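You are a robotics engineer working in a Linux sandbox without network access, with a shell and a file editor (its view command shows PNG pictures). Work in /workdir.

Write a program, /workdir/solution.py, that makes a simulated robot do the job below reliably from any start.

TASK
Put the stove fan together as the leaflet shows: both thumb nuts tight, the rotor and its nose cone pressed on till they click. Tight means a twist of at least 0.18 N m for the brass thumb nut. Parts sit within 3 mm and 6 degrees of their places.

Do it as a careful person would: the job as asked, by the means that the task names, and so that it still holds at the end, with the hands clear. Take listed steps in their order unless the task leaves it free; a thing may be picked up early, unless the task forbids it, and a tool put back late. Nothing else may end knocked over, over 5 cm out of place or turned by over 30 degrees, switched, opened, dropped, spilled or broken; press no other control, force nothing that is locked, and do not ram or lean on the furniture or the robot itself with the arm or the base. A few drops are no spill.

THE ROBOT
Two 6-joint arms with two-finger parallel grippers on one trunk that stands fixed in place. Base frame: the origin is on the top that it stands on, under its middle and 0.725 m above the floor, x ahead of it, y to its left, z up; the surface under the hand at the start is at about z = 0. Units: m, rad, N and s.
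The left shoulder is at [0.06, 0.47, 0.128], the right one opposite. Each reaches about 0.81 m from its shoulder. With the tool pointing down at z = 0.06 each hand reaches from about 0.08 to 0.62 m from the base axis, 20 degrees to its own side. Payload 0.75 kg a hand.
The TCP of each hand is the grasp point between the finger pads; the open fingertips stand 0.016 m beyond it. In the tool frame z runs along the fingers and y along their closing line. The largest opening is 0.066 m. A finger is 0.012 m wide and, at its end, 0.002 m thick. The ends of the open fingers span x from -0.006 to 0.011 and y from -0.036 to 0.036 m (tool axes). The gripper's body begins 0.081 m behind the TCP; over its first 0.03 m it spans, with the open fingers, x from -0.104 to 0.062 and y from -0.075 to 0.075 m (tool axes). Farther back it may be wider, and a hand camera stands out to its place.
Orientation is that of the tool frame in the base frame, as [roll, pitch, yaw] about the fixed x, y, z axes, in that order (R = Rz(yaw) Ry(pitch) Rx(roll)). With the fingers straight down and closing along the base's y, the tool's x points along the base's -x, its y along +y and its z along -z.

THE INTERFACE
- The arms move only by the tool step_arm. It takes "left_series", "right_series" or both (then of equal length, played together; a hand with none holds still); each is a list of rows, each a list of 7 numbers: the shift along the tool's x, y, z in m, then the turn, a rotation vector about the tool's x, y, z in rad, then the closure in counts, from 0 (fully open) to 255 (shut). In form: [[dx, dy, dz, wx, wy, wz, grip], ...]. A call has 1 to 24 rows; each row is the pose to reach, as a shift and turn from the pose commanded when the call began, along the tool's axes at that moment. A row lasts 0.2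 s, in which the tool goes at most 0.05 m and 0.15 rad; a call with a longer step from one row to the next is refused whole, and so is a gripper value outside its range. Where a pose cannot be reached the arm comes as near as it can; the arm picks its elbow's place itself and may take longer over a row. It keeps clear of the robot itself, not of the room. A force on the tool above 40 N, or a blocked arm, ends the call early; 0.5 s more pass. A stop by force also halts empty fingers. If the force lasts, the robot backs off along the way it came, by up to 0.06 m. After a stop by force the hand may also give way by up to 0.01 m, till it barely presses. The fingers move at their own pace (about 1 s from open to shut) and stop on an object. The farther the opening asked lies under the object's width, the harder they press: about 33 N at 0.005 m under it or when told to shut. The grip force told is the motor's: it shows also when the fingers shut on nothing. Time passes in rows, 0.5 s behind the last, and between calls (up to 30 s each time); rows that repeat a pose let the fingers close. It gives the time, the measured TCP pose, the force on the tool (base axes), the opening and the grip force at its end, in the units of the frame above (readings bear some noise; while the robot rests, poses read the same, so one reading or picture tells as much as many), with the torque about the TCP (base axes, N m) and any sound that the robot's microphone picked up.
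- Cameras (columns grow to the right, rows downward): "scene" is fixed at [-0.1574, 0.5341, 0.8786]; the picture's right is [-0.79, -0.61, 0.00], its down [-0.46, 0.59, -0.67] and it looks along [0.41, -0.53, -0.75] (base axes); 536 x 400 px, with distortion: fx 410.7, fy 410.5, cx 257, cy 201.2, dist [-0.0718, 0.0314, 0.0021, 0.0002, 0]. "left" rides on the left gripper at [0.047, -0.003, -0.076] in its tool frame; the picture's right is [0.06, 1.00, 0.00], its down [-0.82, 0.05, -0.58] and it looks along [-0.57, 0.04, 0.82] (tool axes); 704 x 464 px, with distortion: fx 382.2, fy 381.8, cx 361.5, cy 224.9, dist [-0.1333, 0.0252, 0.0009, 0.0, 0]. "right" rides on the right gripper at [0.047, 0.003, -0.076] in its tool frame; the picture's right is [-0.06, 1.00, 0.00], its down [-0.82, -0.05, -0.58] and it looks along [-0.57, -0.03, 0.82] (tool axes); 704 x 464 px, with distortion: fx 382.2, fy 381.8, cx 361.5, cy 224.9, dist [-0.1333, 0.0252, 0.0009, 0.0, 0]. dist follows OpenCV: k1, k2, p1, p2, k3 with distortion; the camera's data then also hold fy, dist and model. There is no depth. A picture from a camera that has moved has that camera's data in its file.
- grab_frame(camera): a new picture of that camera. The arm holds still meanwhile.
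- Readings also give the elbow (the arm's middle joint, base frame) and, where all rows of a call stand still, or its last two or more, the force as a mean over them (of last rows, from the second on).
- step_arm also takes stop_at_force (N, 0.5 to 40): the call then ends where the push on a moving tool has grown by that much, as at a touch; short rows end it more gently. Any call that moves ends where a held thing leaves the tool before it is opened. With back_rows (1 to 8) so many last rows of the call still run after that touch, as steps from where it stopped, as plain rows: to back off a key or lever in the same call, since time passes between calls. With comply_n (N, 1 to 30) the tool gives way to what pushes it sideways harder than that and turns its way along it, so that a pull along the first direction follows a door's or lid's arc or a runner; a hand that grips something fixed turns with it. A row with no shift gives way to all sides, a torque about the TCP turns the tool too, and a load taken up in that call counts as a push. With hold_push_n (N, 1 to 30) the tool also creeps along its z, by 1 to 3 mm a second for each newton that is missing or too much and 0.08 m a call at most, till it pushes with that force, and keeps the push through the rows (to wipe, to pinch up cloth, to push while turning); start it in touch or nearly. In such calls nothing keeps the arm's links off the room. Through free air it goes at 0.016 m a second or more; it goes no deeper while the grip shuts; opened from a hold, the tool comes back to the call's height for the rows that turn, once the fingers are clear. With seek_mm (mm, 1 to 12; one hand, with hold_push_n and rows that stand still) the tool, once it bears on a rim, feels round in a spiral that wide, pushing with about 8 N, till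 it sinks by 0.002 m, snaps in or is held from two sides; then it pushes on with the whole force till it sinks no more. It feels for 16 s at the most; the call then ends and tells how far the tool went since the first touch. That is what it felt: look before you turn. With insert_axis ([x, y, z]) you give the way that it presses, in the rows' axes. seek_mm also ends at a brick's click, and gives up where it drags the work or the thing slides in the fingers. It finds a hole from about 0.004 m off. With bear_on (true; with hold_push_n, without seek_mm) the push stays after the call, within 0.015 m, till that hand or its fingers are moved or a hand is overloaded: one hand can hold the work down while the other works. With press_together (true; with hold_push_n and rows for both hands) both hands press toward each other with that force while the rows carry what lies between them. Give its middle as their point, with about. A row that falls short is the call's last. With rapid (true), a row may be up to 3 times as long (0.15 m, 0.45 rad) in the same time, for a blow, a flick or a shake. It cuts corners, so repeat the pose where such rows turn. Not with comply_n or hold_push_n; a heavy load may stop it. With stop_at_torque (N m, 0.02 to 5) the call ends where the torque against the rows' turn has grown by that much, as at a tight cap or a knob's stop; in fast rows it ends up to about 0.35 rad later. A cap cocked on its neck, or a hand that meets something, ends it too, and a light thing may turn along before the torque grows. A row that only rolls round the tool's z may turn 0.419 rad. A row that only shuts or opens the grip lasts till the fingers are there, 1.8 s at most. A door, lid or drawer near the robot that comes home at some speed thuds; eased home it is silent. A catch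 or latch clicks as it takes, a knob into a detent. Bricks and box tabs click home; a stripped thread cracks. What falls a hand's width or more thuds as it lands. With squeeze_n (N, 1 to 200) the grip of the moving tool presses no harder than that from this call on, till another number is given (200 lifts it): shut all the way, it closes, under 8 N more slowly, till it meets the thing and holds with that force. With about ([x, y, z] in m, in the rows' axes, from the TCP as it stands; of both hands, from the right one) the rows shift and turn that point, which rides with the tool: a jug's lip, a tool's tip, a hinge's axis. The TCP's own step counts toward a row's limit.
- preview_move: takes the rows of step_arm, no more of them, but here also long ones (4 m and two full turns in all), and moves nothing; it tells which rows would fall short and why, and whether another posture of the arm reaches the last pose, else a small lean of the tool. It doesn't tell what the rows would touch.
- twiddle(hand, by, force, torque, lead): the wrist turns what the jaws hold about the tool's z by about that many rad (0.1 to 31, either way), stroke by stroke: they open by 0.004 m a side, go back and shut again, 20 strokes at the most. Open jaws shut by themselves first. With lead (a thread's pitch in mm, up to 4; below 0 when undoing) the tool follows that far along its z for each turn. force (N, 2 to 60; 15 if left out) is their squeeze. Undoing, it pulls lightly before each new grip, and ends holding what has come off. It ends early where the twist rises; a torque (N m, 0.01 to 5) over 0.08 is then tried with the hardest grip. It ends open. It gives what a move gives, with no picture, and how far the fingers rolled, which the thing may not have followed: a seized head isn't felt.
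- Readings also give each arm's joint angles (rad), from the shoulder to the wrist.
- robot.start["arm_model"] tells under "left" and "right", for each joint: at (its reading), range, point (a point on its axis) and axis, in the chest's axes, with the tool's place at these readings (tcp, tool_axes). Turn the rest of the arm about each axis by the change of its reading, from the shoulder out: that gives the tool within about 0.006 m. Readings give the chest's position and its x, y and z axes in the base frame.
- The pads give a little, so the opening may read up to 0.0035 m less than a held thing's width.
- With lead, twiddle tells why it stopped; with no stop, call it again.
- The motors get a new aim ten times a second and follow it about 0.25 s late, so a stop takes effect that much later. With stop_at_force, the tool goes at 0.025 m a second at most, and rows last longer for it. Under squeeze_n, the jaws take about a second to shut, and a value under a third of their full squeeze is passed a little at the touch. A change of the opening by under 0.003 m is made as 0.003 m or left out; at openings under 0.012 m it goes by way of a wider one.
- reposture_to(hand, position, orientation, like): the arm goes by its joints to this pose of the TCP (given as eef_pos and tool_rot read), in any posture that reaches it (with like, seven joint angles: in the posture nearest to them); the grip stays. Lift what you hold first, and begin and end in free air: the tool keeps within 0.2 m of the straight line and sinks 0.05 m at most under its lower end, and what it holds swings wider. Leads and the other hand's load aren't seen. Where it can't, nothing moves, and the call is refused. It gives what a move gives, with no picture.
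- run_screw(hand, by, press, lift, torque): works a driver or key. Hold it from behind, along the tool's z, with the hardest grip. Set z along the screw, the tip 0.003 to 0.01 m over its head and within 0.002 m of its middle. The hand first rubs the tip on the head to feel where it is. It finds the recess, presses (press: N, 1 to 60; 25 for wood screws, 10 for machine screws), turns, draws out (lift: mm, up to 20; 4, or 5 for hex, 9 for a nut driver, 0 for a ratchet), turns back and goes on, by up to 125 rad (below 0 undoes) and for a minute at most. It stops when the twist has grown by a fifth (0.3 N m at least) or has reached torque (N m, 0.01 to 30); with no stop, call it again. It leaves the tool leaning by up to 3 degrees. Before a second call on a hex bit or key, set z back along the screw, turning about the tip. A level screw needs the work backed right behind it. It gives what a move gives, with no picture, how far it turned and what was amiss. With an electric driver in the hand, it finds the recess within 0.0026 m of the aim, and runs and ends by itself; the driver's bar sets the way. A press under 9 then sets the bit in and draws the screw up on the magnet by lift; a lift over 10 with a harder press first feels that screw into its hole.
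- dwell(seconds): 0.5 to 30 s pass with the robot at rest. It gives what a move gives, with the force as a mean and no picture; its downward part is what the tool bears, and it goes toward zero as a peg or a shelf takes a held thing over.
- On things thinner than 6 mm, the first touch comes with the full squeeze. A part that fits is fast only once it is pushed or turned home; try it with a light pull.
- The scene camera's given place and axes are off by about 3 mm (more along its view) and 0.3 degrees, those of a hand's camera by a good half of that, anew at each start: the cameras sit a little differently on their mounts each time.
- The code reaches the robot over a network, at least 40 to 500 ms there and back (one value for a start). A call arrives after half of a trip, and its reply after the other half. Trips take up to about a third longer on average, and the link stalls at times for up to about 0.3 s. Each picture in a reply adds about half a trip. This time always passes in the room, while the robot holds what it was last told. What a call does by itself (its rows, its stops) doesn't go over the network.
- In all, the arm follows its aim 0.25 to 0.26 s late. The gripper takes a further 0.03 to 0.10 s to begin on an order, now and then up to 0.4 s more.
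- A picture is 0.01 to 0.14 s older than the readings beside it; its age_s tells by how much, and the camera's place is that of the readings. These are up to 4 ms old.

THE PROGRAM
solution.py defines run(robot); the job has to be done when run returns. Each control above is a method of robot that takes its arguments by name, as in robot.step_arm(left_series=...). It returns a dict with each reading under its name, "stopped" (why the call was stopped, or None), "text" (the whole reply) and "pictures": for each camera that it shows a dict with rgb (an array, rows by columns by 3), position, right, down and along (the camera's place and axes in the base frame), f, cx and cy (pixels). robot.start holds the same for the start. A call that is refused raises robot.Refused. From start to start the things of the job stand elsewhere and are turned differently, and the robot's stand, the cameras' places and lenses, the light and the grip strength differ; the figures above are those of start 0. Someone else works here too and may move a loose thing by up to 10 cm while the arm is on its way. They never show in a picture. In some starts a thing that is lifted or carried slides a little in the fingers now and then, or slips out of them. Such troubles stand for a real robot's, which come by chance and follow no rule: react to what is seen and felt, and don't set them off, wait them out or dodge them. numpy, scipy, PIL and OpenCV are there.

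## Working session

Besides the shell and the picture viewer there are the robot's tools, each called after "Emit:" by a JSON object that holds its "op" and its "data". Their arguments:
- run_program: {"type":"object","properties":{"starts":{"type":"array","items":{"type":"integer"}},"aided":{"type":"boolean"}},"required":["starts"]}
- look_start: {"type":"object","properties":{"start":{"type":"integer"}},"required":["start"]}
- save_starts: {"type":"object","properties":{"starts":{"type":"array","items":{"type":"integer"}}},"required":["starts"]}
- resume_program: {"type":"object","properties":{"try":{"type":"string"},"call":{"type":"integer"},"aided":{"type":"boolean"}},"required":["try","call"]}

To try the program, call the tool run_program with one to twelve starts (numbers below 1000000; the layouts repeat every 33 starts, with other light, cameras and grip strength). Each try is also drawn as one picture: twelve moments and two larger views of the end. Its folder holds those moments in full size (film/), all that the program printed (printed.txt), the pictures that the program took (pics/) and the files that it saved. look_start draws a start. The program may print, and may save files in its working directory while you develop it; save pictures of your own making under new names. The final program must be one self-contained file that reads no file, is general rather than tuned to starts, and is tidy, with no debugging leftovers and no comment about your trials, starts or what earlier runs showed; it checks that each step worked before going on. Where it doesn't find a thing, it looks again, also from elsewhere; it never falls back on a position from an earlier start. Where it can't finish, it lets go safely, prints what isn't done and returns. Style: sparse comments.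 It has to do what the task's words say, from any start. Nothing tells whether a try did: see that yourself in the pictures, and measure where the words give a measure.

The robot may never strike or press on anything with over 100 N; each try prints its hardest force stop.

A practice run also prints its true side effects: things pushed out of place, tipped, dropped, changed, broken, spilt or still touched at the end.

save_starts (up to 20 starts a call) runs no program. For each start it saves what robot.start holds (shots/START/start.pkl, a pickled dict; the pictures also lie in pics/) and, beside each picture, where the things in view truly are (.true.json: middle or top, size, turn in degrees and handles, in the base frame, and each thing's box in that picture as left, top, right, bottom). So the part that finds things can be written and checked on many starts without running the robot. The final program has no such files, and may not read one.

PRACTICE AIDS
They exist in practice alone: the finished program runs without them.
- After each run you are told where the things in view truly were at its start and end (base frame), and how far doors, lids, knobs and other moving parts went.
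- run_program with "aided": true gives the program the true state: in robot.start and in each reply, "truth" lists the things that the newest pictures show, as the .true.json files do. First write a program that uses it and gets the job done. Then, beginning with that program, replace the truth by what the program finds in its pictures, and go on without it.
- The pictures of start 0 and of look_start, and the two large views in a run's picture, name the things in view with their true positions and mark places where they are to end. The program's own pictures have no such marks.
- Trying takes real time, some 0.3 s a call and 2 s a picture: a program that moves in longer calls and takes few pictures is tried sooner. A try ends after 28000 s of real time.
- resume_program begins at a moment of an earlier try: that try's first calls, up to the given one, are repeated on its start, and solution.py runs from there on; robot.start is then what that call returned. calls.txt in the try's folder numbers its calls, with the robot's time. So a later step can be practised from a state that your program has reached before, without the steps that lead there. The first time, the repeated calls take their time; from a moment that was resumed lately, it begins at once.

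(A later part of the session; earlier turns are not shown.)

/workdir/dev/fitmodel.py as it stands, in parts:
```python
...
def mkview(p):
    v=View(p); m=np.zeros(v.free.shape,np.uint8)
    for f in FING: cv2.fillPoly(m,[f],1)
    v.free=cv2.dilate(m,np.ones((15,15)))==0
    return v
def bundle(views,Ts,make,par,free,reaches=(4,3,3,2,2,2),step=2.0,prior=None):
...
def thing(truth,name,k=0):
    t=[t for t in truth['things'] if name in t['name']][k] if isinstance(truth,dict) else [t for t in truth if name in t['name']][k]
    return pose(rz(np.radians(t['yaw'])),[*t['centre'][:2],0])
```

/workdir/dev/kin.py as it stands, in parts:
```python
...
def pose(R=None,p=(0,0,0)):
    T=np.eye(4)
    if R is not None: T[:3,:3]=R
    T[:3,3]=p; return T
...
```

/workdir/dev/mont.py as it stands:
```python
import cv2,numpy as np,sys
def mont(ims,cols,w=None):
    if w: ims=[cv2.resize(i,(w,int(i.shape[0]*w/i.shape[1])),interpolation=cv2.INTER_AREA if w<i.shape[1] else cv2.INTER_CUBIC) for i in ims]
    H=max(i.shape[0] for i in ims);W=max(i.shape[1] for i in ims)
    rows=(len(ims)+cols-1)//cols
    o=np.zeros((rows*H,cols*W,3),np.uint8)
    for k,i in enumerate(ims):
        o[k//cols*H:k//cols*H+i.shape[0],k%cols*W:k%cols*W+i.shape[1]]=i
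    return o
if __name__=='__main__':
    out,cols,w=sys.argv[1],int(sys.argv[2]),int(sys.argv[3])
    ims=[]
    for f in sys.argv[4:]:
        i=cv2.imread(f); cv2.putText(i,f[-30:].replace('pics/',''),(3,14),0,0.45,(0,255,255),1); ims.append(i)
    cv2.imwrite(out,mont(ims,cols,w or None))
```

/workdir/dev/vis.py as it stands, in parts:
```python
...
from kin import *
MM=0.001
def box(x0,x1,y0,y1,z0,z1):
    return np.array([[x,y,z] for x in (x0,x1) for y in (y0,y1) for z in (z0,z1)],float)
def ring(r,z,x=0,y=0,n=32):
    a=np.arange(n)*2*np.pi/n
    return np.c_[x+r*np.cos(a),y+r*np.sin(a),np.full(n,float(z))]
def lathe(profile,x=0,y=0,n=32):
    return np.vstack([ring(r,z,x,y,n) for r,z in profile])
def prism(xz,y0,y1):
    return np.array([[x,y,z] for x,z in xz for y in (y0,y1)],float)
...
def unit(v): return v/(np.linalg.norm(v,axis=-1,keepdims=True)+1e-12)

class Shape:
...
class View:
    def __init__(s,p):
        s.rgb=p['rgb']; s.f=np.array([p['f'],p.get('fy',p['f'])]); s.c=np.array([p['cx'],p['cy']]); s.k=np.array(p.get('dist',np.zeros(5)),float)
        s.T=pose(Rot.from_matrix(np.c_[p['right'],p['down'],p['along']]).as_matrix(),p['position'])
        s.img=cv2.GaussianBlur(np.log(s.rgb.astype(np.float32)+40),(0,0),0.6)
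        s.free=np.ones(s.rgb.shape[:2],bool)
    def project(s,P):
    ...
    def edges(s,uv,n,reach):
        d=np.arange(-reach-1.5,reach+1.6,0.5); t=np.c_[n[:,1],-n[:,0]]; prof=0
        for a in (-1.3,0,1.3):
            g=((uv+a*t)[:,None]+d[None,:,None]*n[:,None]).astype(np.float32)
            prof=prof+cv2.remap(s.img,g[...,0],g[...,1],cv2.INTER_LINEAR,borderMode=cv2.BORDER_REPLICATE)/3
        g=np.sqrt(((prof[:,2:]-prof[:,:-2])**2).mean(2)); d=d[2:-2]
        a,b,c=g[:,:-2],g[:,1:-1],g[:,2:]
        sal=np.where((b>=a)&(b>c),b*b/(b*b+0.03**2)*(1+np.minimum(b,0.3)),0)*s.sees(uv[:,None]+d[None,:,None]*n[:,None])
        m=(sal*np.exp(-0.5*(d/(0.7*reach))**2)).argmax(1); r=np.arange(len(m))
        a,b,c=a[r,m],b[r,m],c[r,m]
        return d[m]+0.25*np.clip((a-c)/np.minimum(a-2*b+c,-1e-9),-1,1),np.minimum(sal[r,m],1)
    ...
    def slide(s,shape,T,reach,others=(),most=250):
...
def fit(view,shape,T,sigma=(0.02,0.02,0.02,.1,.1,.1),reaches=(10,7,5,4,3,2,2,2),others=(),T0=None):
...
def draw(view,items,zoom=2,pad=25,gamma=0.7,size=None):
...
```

View /workdir/view/m1.png

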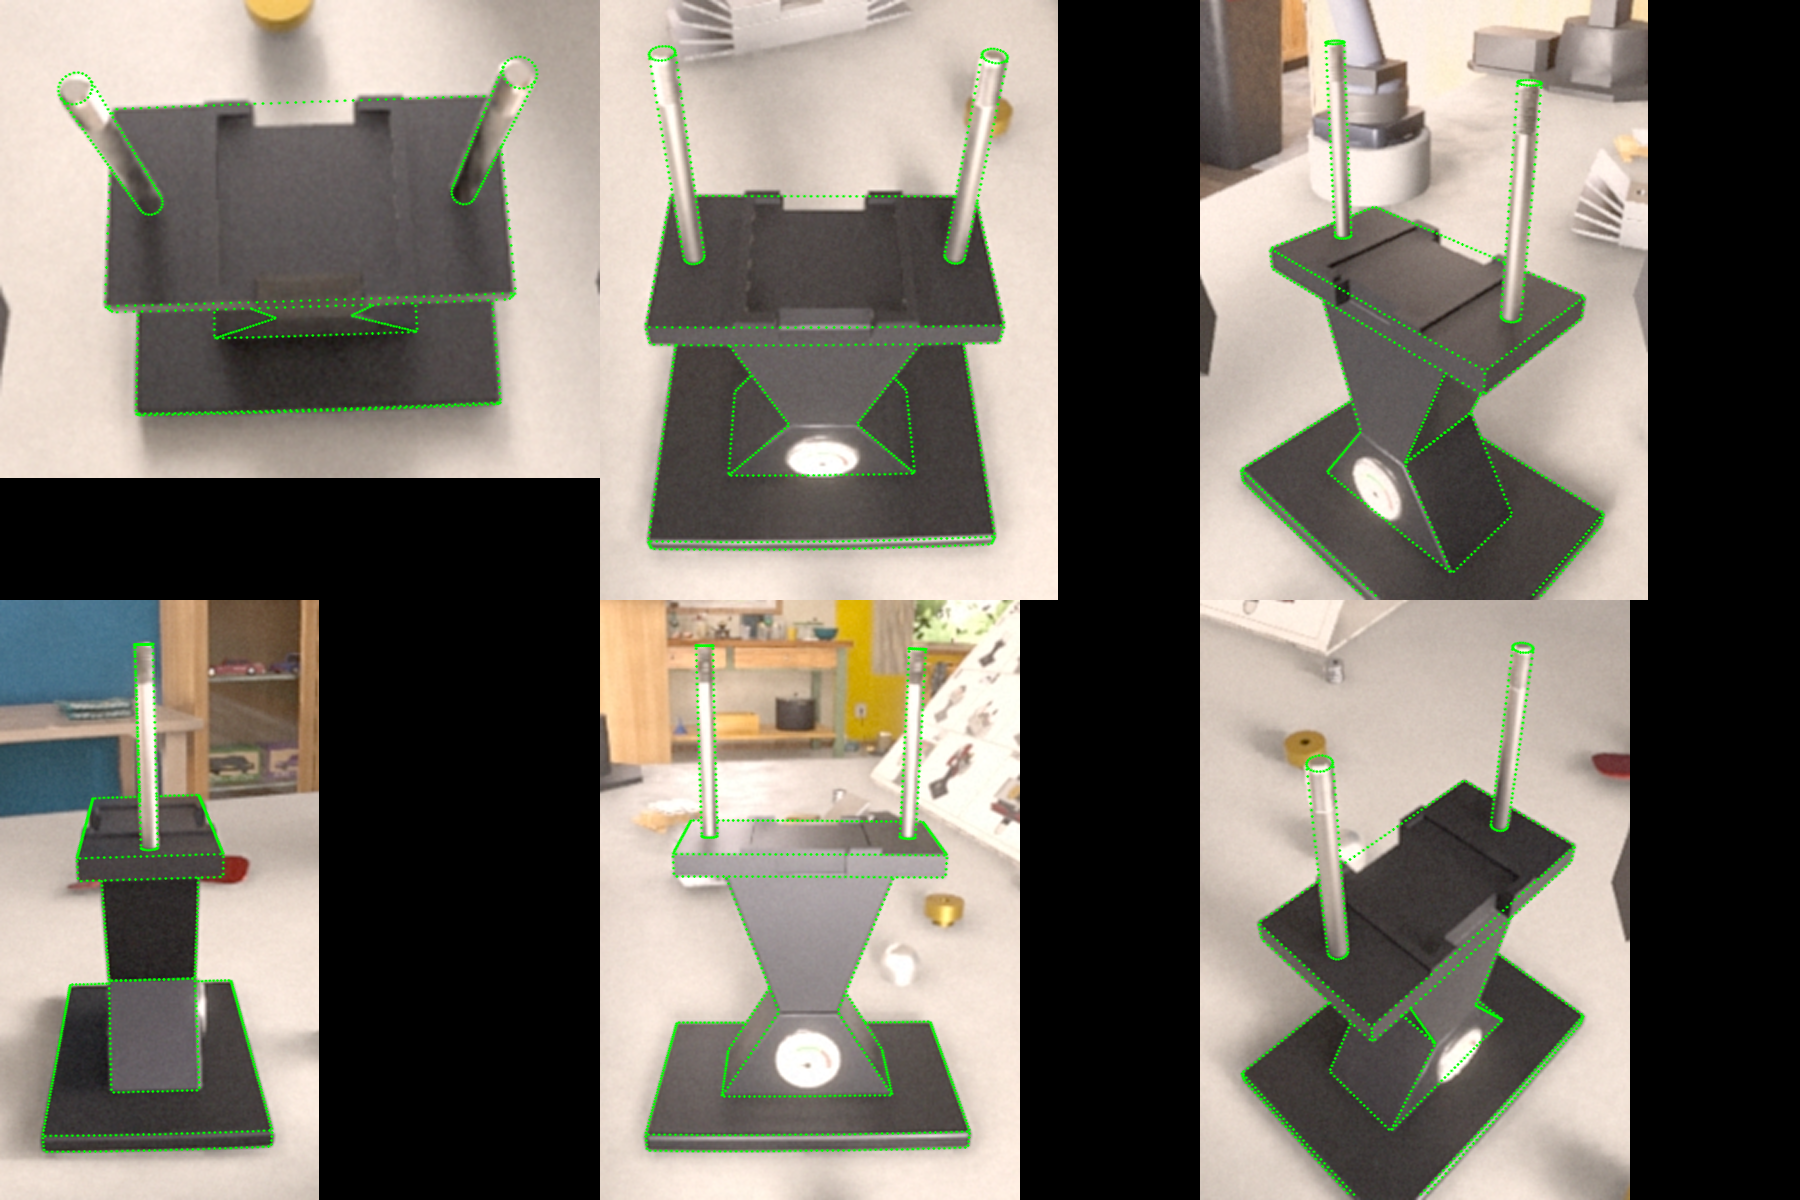

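```bash
cd /workdir/dev; python3 - <<'E'
import json,collections
S=collections.defaultdict(collections.Counter)
for s in range(33):
    for c in ('scene','left','right'):
        for t in json.load(open(f'/workdir/shots/{s}/pics/000_{c}.true.json'))['things']: S[t['name']][(tuple(t['size']),t['tilt'])]+=1
for k,v in S.items(): print(k,dict(v))
E
python3 - <<'E'
import re
s=open('vis.py').read()
s=s.replace("""        s.free=np.ones""","""        s.lin=cv2.GaussianBlur((s.rgb.astype(np.float32)/255)**GAM[0],(0,0),0.6)
        s.free=np.ones""").replace("MM=0.001","MM=0.001; GAM=[1.0]")
s=s.replace("cv2.remap(s.img,g","cv2.remap(s.lin,g").replace("""        g=np.sqrt(((prof[:,2:]-prof[:,:-2])**2).mean(2)); d=d[2:-2]
        a,b,c=g[:,:-2],g[:,1:-1],g[:,2:]
        sal=np.where((b>=a)&(b>c),b*b/(b*b+0.03**2)*(1+np.minimum(b,0.3)),0)""","""        g=np.sqrt(((prof[:,2:]-prof[:,:-2])**2).mean(2)); d=d[2:-2]
        a,b,c=g[:,:-2],g[:,1:-1],g[:,2:]
        e=b/(prof[:,2:-2].mean(2)+0.15**GAM[0])/GAM[0]
        sal=np.where((b>=a)&(b>c),e*e/(e*e+0.03**2)*(1+np.minimum(e,0.3)),0)""")
open('vis.py','w').write(s)
E
cat > fs.py <<'E'
from fitmodel import *
def stand(bx,by,bz,px,py,p0,p1,sx,sr,st,c0,cw,cz,c1,cy,nx,ny,r0,r1,ry,rh,dz,dr,dy,ch,**k):
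    so=[box(-bx,bx,-by,by,0,bz),box(-px,px,-ny,ny,p0,p1),prism([(-c0,bz),(c0,bz),(-cw,cz),(cw,cz)],-cy,cy),prism([(-c1,p0),(c1,p0),(-cw,cz),(cw,cz)],-cy,cy)]
    for s in (-1,1):
        so+=[lathe([(sr,p1),(sr,st-ch),(sr-ch,st)],x=s*sx,n=24),box(s*nx,s*px,-py,py,p0,p1),box(s*r0,s*r1,-py,py,p1,rh)]
        so+=[box(s*nx,s*r1,t*ry,t*py,p1,rh) for t in (-1,1)]
    so.append(lathe([(dr,cy),(dr,dy)],y=dz)[:,[0,2,1]]*[1,-1,1])
    return so,[]
par=dict(bx=60,by=42,bz=7.5,px=46.6,py=24.2,p0=101,p1=109,sx=36.7,sr=3,st=175,c0=34,cw=11,cz=45.5,c1=30,cy=17.5,nx=12,ny=18.5,r0=21,r1=24,ry=21,rh=111.5,dz=27,dr=13,dy=19.5,ch=1)
st,log,pics=pickle.load(open('/workdir/runs/008_start3/log.pkl','rb'))
Ts=pickle.load(open('/workdir/dev/stand_fit.pkl','rb'))[1]
for g in (2.2,1.0):
  GAM[0]=g; views=[mkview(p) for p in pics]
  for it in range(2):
    par,Ts=bundle(views,Ts,stand,par,[n for n in par if n not in('bx',)],reaches=(3,2,2,2,2))
sh=Shape(*stand(**par))
pickle.dump((par,Ts),open('/workdir/dev/stand_fit2.pkl','wb'))
cv2.imwrite('/workdir/view/m1.png',mont([draw(views[i],[(sh,Ts[i])],size=900,gamma=0.5)[:600] for i in (13,18)],3))
E
python3 fs.py
```

```text
stove fan stand {((0.12, 0.085, 0.175), 0): 99}
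thermoelectric tile {((0.04, 0.04, 0.004), 0): 99}
finned heat sink {((0.16, 0.04, 0.057), 0): 99}
fan motor {((0.028, 0.028, 0.053), 90): 99}
motor strap {((0.092, 0.022, 0.019), 0): 99}
steel spacer {((0.015, 0.015, 0.014), 0): 192}
brass thumb nut {((0.026, 0.026, 0.016), 0): 198}
three-vaned rotor {((0.142, 0.126, 0.032), 0): 99}
nose cone {((0.022, 0.022, 0.019), 0): 99}
leaflet {((0.42, 0.235, 0.236), 0): 93}
fountain cover {((0.176, 0.176, 0.026), 0): 21}
tile rest {((0.06, 0.07, 0.014), 0): 99}
{'bx': 60.0, 'by': 42.02, 'bz': 7.55, 'px': 46.51, 'py': 24.24, 'p0': 100.48, 'p1': 108.59, 'sx': 36.38, 'sr': 2.82, 'st': 174.17, 'c0': 33.94, 'cw': 11.09, 'cz': 45.08, 'c1': 30.1, 'cy': 17.66, 'nx': 12.09, 'ny': 18.18, 'r0': 20.71, 'r1': 23.81, 'ry': 20.72, 'rh': 110.67, 'dz': 25.83, 'dr': 12.18, 'dy': 20.46, 'ch': 1.01} rms 0.255
{'bx': 60.0, 'by': 42.02, 'bz': 7.55, 'px': 46.51, 'py': 24.25, 'p0': 100.48, 'p1': 108.59, 'sx': 36.38, 'sr': 2.82, 'st': 174.55, 'c0': 33.95, 'cw': 11.09, 'cz': 45.08, 'c1': 30.09, 'cy': 17.67, 'nx': 12.1, 'ny': 18.18, 'r0': 20.72, 'r1': 23.82, 'ry': 20.71, 'rh': 110.67, 'dz': 25.88, 'dr': 12.19, 'dy': 20.52, 'ch': 1.22} rms 0.255
{'bx': 60.0, 'by': 41.97, 'bz': 7.49, 'px': 46.56, 'py': 24.2, 'p0': 100.98, 'p1': 109.0, 'sx': 36.56, 'sr': 2.84, 'st': 175.37, 'c0': 33.99, 'cw': 11.05, 'cz': 45.38, 'c1': 30.21, 'cy': 17.6, 'nx': 12.29, 'ny': 18.17, 'r0': 20.84, 'r1': 23.84, 'ry': 20.76, 'rh': 111.05, 'dz': 25.88, 'dr': 12.45, 'dy': 20.48, 'ch': 1.01} rms 0.256
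{'bx': 60.0, 'by': 41.97, 'bz': 7.49, 'px': 46.56, 'py': 24.2, 'p0': 100.97, 'p1': 108.99, 'sx': 36.55, 'sr': 2.84, 'st': 175.82, 'c0': 33.98, 'cw': 11.05, 'cz': 45.37, 'c1': 30.21, 'cy': 17.59, 'nx': 12.29, 'ny': 18.17, 'r0': 20.84, 'r1': 23.84, 'ry': 20.75, 'rh': 111.04, 'dz': 25.85, 'dr': 12.45, 'dy': 20.45, 'ch': 0.57} rms 0.256
```

View /workdir/view/m1.png

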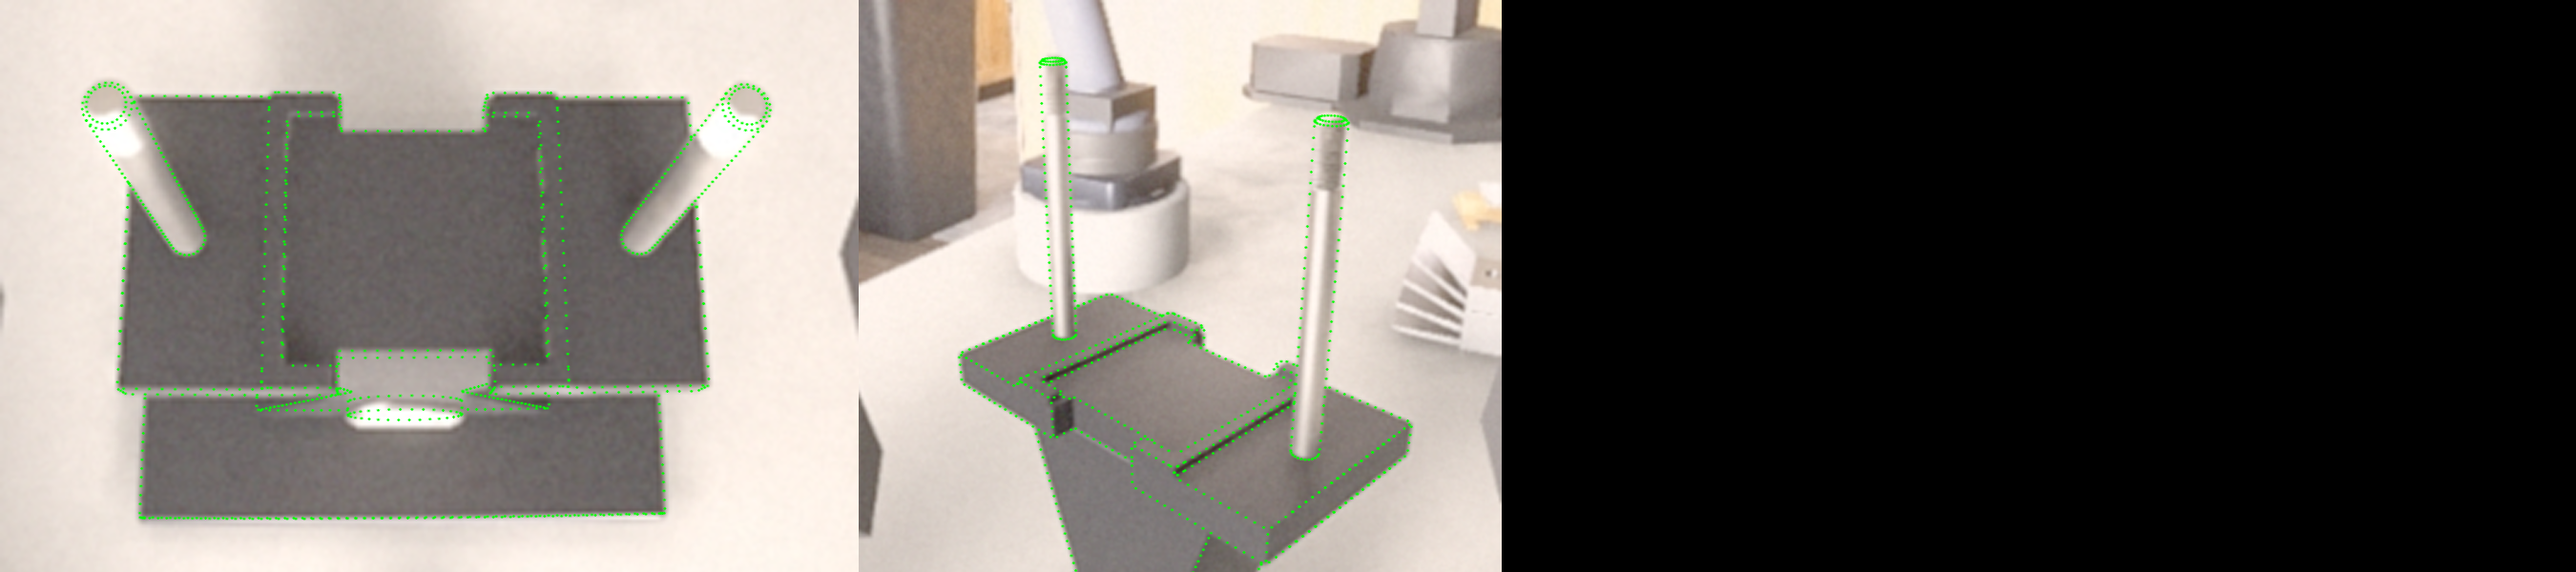

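```bash
cd /workdir/dev; cat > fp.py <<'E'
from fitmodel import *
UP=np.array([0,0,1.])
def sink(bx,by,h,cx,cz,ly,lz,hx,hr,**f):
    so=[box(-cx,cx,-by,by,0,cz)]
    for s in (-1,1):
        so+=[box(s*cx,s*bx,-by,by,0,h),box(-cx,cx,s*ly,s*by,cz,lz)]
        for k in range(5):
            x,z,z0=f[f'x{k}'],f[f'z{k}'],f[f'r{k}']; n=unit(np.array([z0-z,x-bx]))*f['t']/2
            so.append(prism([(s*(bx-1+a*n[0]),z0+a*n[1]) for a in (-1,1)]+[(s*(x+a*n[0]),z+a*n[1]) for a in (-1,1)],-f['fy'],f['fy']))
    return so,[(ring(hr,h,s*hx,n=16),UP) for s in (-1,1)]
def strap(L,w,t,a,b,h,hx,hr,tt):
    return [box(-b,b,-w,w,h-tt,h)]+[box(s*a,s*b,-w,w,0,h-tt) for s in (-1,1)]+[box(s*b,s*L,-w,w,0,t) for s in (-1,1)],[(ring(hr,t,s*hx,n=16),UP) for s in (-1,1)]
def motor(w,y0,y1,c,r1,s1,r2,s2,s3,r3):
    a=np.arange(5)*np.pi/8
    xz=[(sx*(w-c+c*np.cos(b)),14+sz*(w-c+c*np.sin(b))) for b in a for sx in(-1,1) for sz in (-1,1)]
    f=lambda p:lathe(p,y=14,n=24)[:,[0,2,1]]*[1,-1,1]
    return [prism(xz,y0,y1),f([(r1,-y0),(r1,s1)]),f([(r2,s1),(r2,s2),(r3,s3)])],[]
def tile(w,z0,z1,bx,by,fx,f0,f1,fz,ox,oy):
    return [box(-w+ox,w+ox,-w+oy,w+oy,z0,z1),box(-bx,bx,-by,by,0,z0)]+[box(-fx,fx,s*f0,s*f1,0,fz) for s in (-1,1)],[]
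def spacer(r,h,hr): return [lathe([(r,0),(r,h)])],[(ring(hr,h,n=16),UP)]
def nut(r,h,hr,r0,z0): return [lathe([(r,z0),(r,h)]),lathe([(r0,0),(r0,z0)])],[(ring(hr,h,n=16),UP)]
def cone(r,z1,r2,z2,r3,z3,r4,h): return [lathe([(r,0),(r,z1),(r2,z2),(r3,z3),(r4,h)])],[]
def rotor(r,h,pr,ph,bz,pit,**b):
    xy=[(b[f'x{k}'],s*b[f'y{k}']) for k in range(6) for s in(-1,1)]
    v=np.array([(x,y,z) for x,y in xy for z in (-0.5,0.5)])@rx(pit).T+[0,0,bz]
    return [lathe([(r,0),(r,h)]),lathe([(pr,h),(pr,ph)],n=24)]+[v@rz(k*2*np.pi/3).T for k in range(3)],[]
P=dict(
sink=(sink,dict(bx=46,by=20,h=32,cx=14.5,cz=20,ly=13,lz=24,hx=36,hr=3.6,t=1.5,fy=20,x0=80,z0=3,r0=3,x1=79,z1=16,r1=9.5,x2=78,z2=30,r2=16,x3=74,z3=44,r3=23,x4=69,z4=56,r4=30),['hx']),
strap=(strap,dict(L=46,w=11,t=3,a=14.5,b=17.5,h=19,hx=36,hr=3.6,tt=3),['L']),
motor=(motor,dict(w=14,y0=-12.5,y1=12.5,c=4,r1=4,s1=25,r2=2.5,s2=38,s3=40.5,r3=1),['w','y1']),
tile=(tile,dict(w=20,z0=14,z1=18,bx=10,by=35,fx=30,f0=27,f1=35,fz=4,ox=0,oy=0),['w','z1']),
spacer=(spacer,dict(r=7.5,h=14,hr=3.3),['r']),
nut=(nut,dict(r=13,h=16,hr=3.2,r0=7,z0=5),['r','h','r0']),
cone=(cone,dict(r=11,z1=8,r2=9.5,z2=13,r3=6,z3=17,r4=2,h=19),['r','h','z2','z3']),
rotor=(rotor,dict(r=10,h=26,pr=3.5,ph=32,bz=8,pit=0.35,x0=8,y0=5,x1=42,y1=15,x2=64,y2=17,x3=72,y3=15.5,x4=77,y4=11.5,x5=79,y5=6),['ph','x0','x2','x3','x4']))
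if __name__=='__main__':
  st,log,pics=pickle.load(open('/workdir/runs/007_start30/log.pkl','rb')); out=[]; res={}
  for name in sys.argv[1:]:
    mk,par,fixed=P[name]; W=thing(st['truth'],name); views=[mkview(p) for p in pics if p['tag'][0]==name]; step=1.0
    sh=Shape(*mk(**par),step=step); Ts=[]
    for v in views:
        Ws=[W]
        if name=='motor': Ws=[W@pose(rz(a))@pose(p=[0,0.014,0]) for a in np.arange(4)*np.pi/2]
        if name=='rotor':
            t=[t for t in st['truth'] if 'rotor' in t['name']][0] if isinstance(st['truth'],list) else None
            Ws=[W@pose(rz(a)) for a in np.arange(24)*np.pi/36]
        sc,T=max((v.slide(sh,inv(v.T)@w,60) for w in Ws),key=lambda a:a[0])
        small=name in('spacer','nut','cone')
        T,q=fit(v,sh,T,sigma=[.005]*3+[.002 if small else .03]*3,reaches=(8,6,4,3,3)); Ts.append(T); print(round(sc,2),round(q,2),end='; ')
    print()
    for it in range(3): par,Ts=bundle(views,Ts,mk,par,[n for n in par if n not in fixed],reaches=(8,6,4,3,2,2) if it==0 else (4,3,2,2),step=step,prior=[.01]*3+[1e-4]*3 if small else None)
    sh=Shape(*mk(**par),step=1.5); pickle.dump((par,Ts),open(f'/workdir/dev/{name}_fit.pkl','wb'))
    idx={'sink':(1,3,5,8),'rotor':(0,2,3,8)}.get(name,(0,1,2,4)[:len(views)] if len(views)>4 else (0,1,2,2))
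    out+=[draw(views[i],[(sh,Ts[i])],size=480,pad=10) for i in idx]
  cv2.imwrite('/workdir/view/m1.png',mont(out,4))
E
python3 fp.py sink strap motor | cut -c1-600
```

```text
0.57 0.8; 0.58 0.8; 0.55 0.69; 0.5 0.65; 0.6 0.67; 0.45 0.44; 0.53 0.69; 0.5 0.69; 0.54 0.69; 
{'bx': 45.75, 'by': 20.07, 'h': 32.75, 'cx': 14.48, 'cz': 20.15, 'ly': 13.44, 'lz': 24.97, 'hx': 36.0, 'hr': 3.67, 't': 0.0, 'fy': 20.05, 'x0': 79.93, 'z0': 5.21, 'r0': 1.36, 'x1': 78.78, 'z1': 17.72, 'r1': 8.25, 'x2': 77.52, 'z2': 31.53, 'r2': 15.21, 'x3': 74.01, 'z3': 43.09, 'r3': 22.2, 'x4': 70.59, 'z4': 55.14, 'r4': 31.9} rms 0.267
{'bx': 45.74, 'by': 20.08, 'h': 32.7, 'cx': 14.48, 'cz': 20.13, 'ly': 13.43, 'lz': 24.96, 'hx': 36.0, 'hr': 3.66, 't': 0.0, 'fy': 20.05, 'x0': 80.02, 'z0': 5.02, 'r0': 1.29, 'x1': 78.77, 'z1': 17.43, 'r1': 8.26, 'x2': 76.99, 'z2': 30.67, 'r2': 15.33, 'x3': 73.95, 'z3': 42.94, 'r3': 22.23, 'x4': 70.6, 'z4': 55.1, 'r4': 31.91} rms 0.263
{'bx': 45.74, 'by': 20.08, 'h': 32.69, 'cx': 14.48, 'cz': 20.14, 'ly': 13.42, 'lz': 24.98, 'hx': 36.0, 'hr': 3.66, 't': 0.0, 'fy': 20.08, 'x0': 80.11, 'z0': 5.08, 'r0': 1.34, 'x1': 78.85, 'z1': 17.49, 'r1': 8.32, 'x2': 76.95, 'z2': 30.56, 'r2': 15.42, 'x3': 73.95, 'z3': 42.92, 'r3': 22.28, 'x4': 70.59, 'z4': 55.1, 'r4': 31.89} rms 0.256
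0.65 0.79; 0.61 0.73; 0.59 0.71; 0.56 0.74; 0.57 0.79; 0.63 0.85; 
{'L': 46.0, 'w': 10.83, 't': 4.21, 'a': 15.02, 'b': 17.84, 'h': 18.13, 'hx': 36.32, 'hr': 3.94, 'tt': 3.18} rms 0.202
{'L': 46.0, 'w': 10.83, 't': 4.2, 'a': 15.01, 'b': 17.83, 'h': 18.1, 'hx': 36.27, 'hr': 3.99, 'tt': 3.18} rms 0.203
{'L': 46.0, 'w': 10.83, 't': 4.2, 'a': 15.01, 'b': 17.83, 'h': 18.09, 'hx': 36.25, 'hr': 4.01, 'tt': 3.18} rms 0.204
0.56 0.75; 0.55 0.64; 0.59 0.74; 0.55 0.7; 0.54 0.65; 0.57 0.67; 
{'w': 14.0, 'y0': -13.55, 'y1': 12.5, 'c': 4.07, 'r1': 4.33, 's1': 27.23, 'r2': 2.12, 's2': 37.85, 's3': 41.51, 'r3': 1.9} rms 0.241
{'w': 14.0, 'y0': -13.54, 'y1': 12.5, 'c': 4.09, 'r1': 4.33, 's1': 27.2, 'r2': 2.12, 's2': 37.38, 's3': 41.5, 'r3': 1.92} rms 0.24
{'w': 14.0, 'y0': -13.54, 'y1': 12.5, 'c': 4.09, 'r1': 4.34, 's1': 27.19, 'r2': 2.13, 's2': 37.26, 's3': 41.5, 'r3': 1.91} rms 0.24
```

View /workdir/view/m1.png

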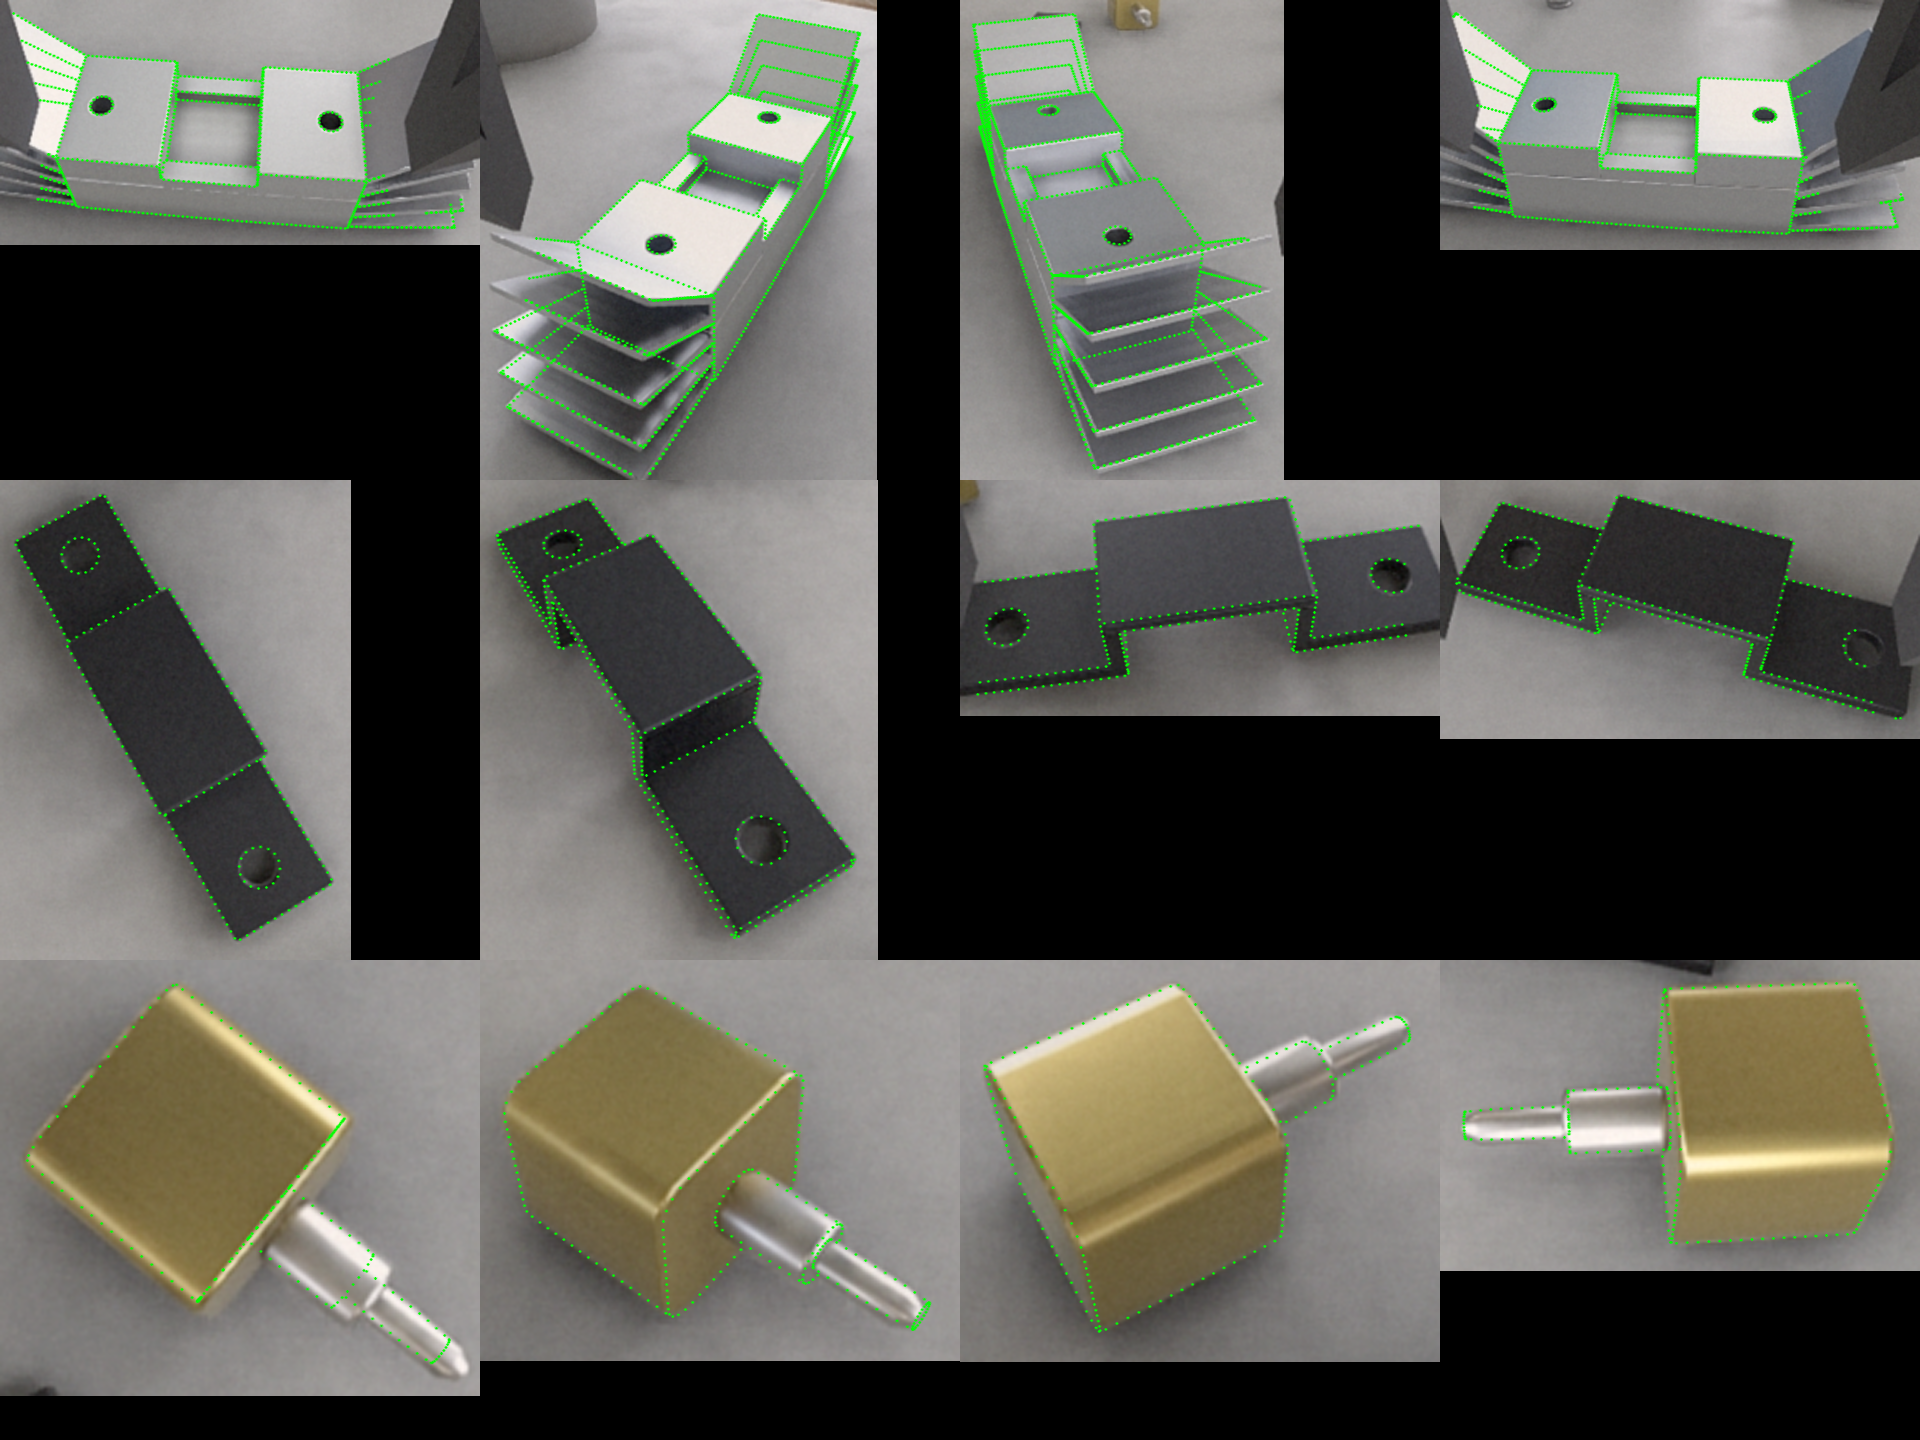

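```bash
cd /workdir/dev; sed -i "s/t=1.5,fy=20,x0=80,z0=3,r0=3,x1=79,z1=16,r1=9.5,x2=78,z2=30,r2=16,x3=74,z3=44,r3=23,x4=69,z4=56,r4=30),\['hx'\]/t=1.8,fy=20,x0=80,z0=5,r0=2,x1=79,z1=17.5,r1=9,x2=77,z2=30.5,r2=16,x3=74,z3=43,r3=23,x4=70,z4=55.5,r4=31),['hx','t']/; s/w=14,y0=-12.5,y1=12.5,c=4,r1=4,s1=25,r2=2.5,s2=38,s3=40.5,r3=1),\['w','y1'\]/w=14,y0=-13,y1=13,c=4,r1=4.3,s1=26,r2=2.2,s2=37.5,s3=40,r3=0.8),['w','y1','r3']/" fp.py; python3 fp.py sink motor | cut -c1-600 | awk 'NR%4==0'; python3 fp.py tile spacer nut cone rotor| cut -c1-600 | awk 'NR%4<2'; python3 -c "
import cv2; i=cv2.imread('/workdir/view/m1.png'); cv2.imwrite('/workdir/view/m1.png',cv2.resize(i,None,fx=.65,fy=.65,interpolation=cv2.INTER_AREA))"
```

```text
{'bx': 46.03, 'by': 20.09, 'h': 32.99, 'cx': 14.56, 'cz': 20.3, 'ly': 13.44, 'lz': 25.21, 'hx': 36.0, 'hr': 3.68, 't': 1.8, 'fy': 20.0, 'x0': 80.0, 'z0': 4.76, 'r0': 2.25, 'x1': 79.11, 'z1': 17.75, 'r1': 9.37, 'x2': 77.13, 'z2': 30.6, 'r2': 17.73, 'x3': 74.16, 'z3': 42.9, 'r3': 24.33, 'x4': 70.52, 'z4': 54.97, 'r4': 30.97} rms 0.267
{'w': 14.0, 'y0': -13.04, 'y1': 13.0, 'c': 4.31, 'r1': 4.36, 's1': 26.57, 'r2': 2.09, 's2': 38.21, 's3': 41.04, 'r3': 0.8} rms 0.238
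0.61 0.78; 0.53 0.75; 0.56 0.8; 0.48 0.77; 0.55 0.76; 0.43 0.69; 0.57 0.72; 0.61 0.78; 0.48 0.69; 
{'w': 20.0, 'z0': 13.86, 'z1': 18.0, 'bx': 9.84, 'by': 34.69, 'fx': 29.88, 'f0': 26.23, 'f1': 34.78, 'fz': 3.6, 'ox': -0.1, 'oy': 0.09} rms 0.239
0.57 0.83; 0.57 0.82; 0.53 0.82; 
{'r': 7.5, 'h': 13.47, 'hr': 3.53} rms 0.226
0.58 0.69; 0.61 0.69; 0.6 0.82; 0.64 0.79; 0.59 0.64; 
{'r': 13.0, 'h': 16.0, 'hr': 3.3, 'r0': 7.0, 'z0': 5.48} rms 0.311
0.68 0.96; 0.44 0.55; 0.46 0.61; 0.48 0.61; 0.43 0.58; 0.4 0.58; 
{'r': 11.0, 'z1': 9.69, 'r2': 9.11, 'z2': 13.0, 'r3': 6.09, 'z3': 17.0, 'r4': 2.0, 'h': 19.0} rms 0.235
0.2 0.25; 0.36 0.35; 0.32 0.39; 0.39 0.35; 0.3 0.41; 0.33 0.46; 0.36 0.54; 0.25 0.31; 0.44 0.41; 
{'r': 12.23, 'h': 24.94, 'pr': 2.98, 'ph': 32.0, 'bz': 7.01, 'pit': 0.28, 'x0': 8.0, 'y0': 5.61, 'x1': 41.42, 'y1': 18.52, 'x2': 64.0, 'y2': 19.44, 'x3': 72.0, 'y3': 17.93, 'x4': 77.0, 'y4': 11.78, 'x5': 77.66, 'y5': 7.31} rms 0.312
```

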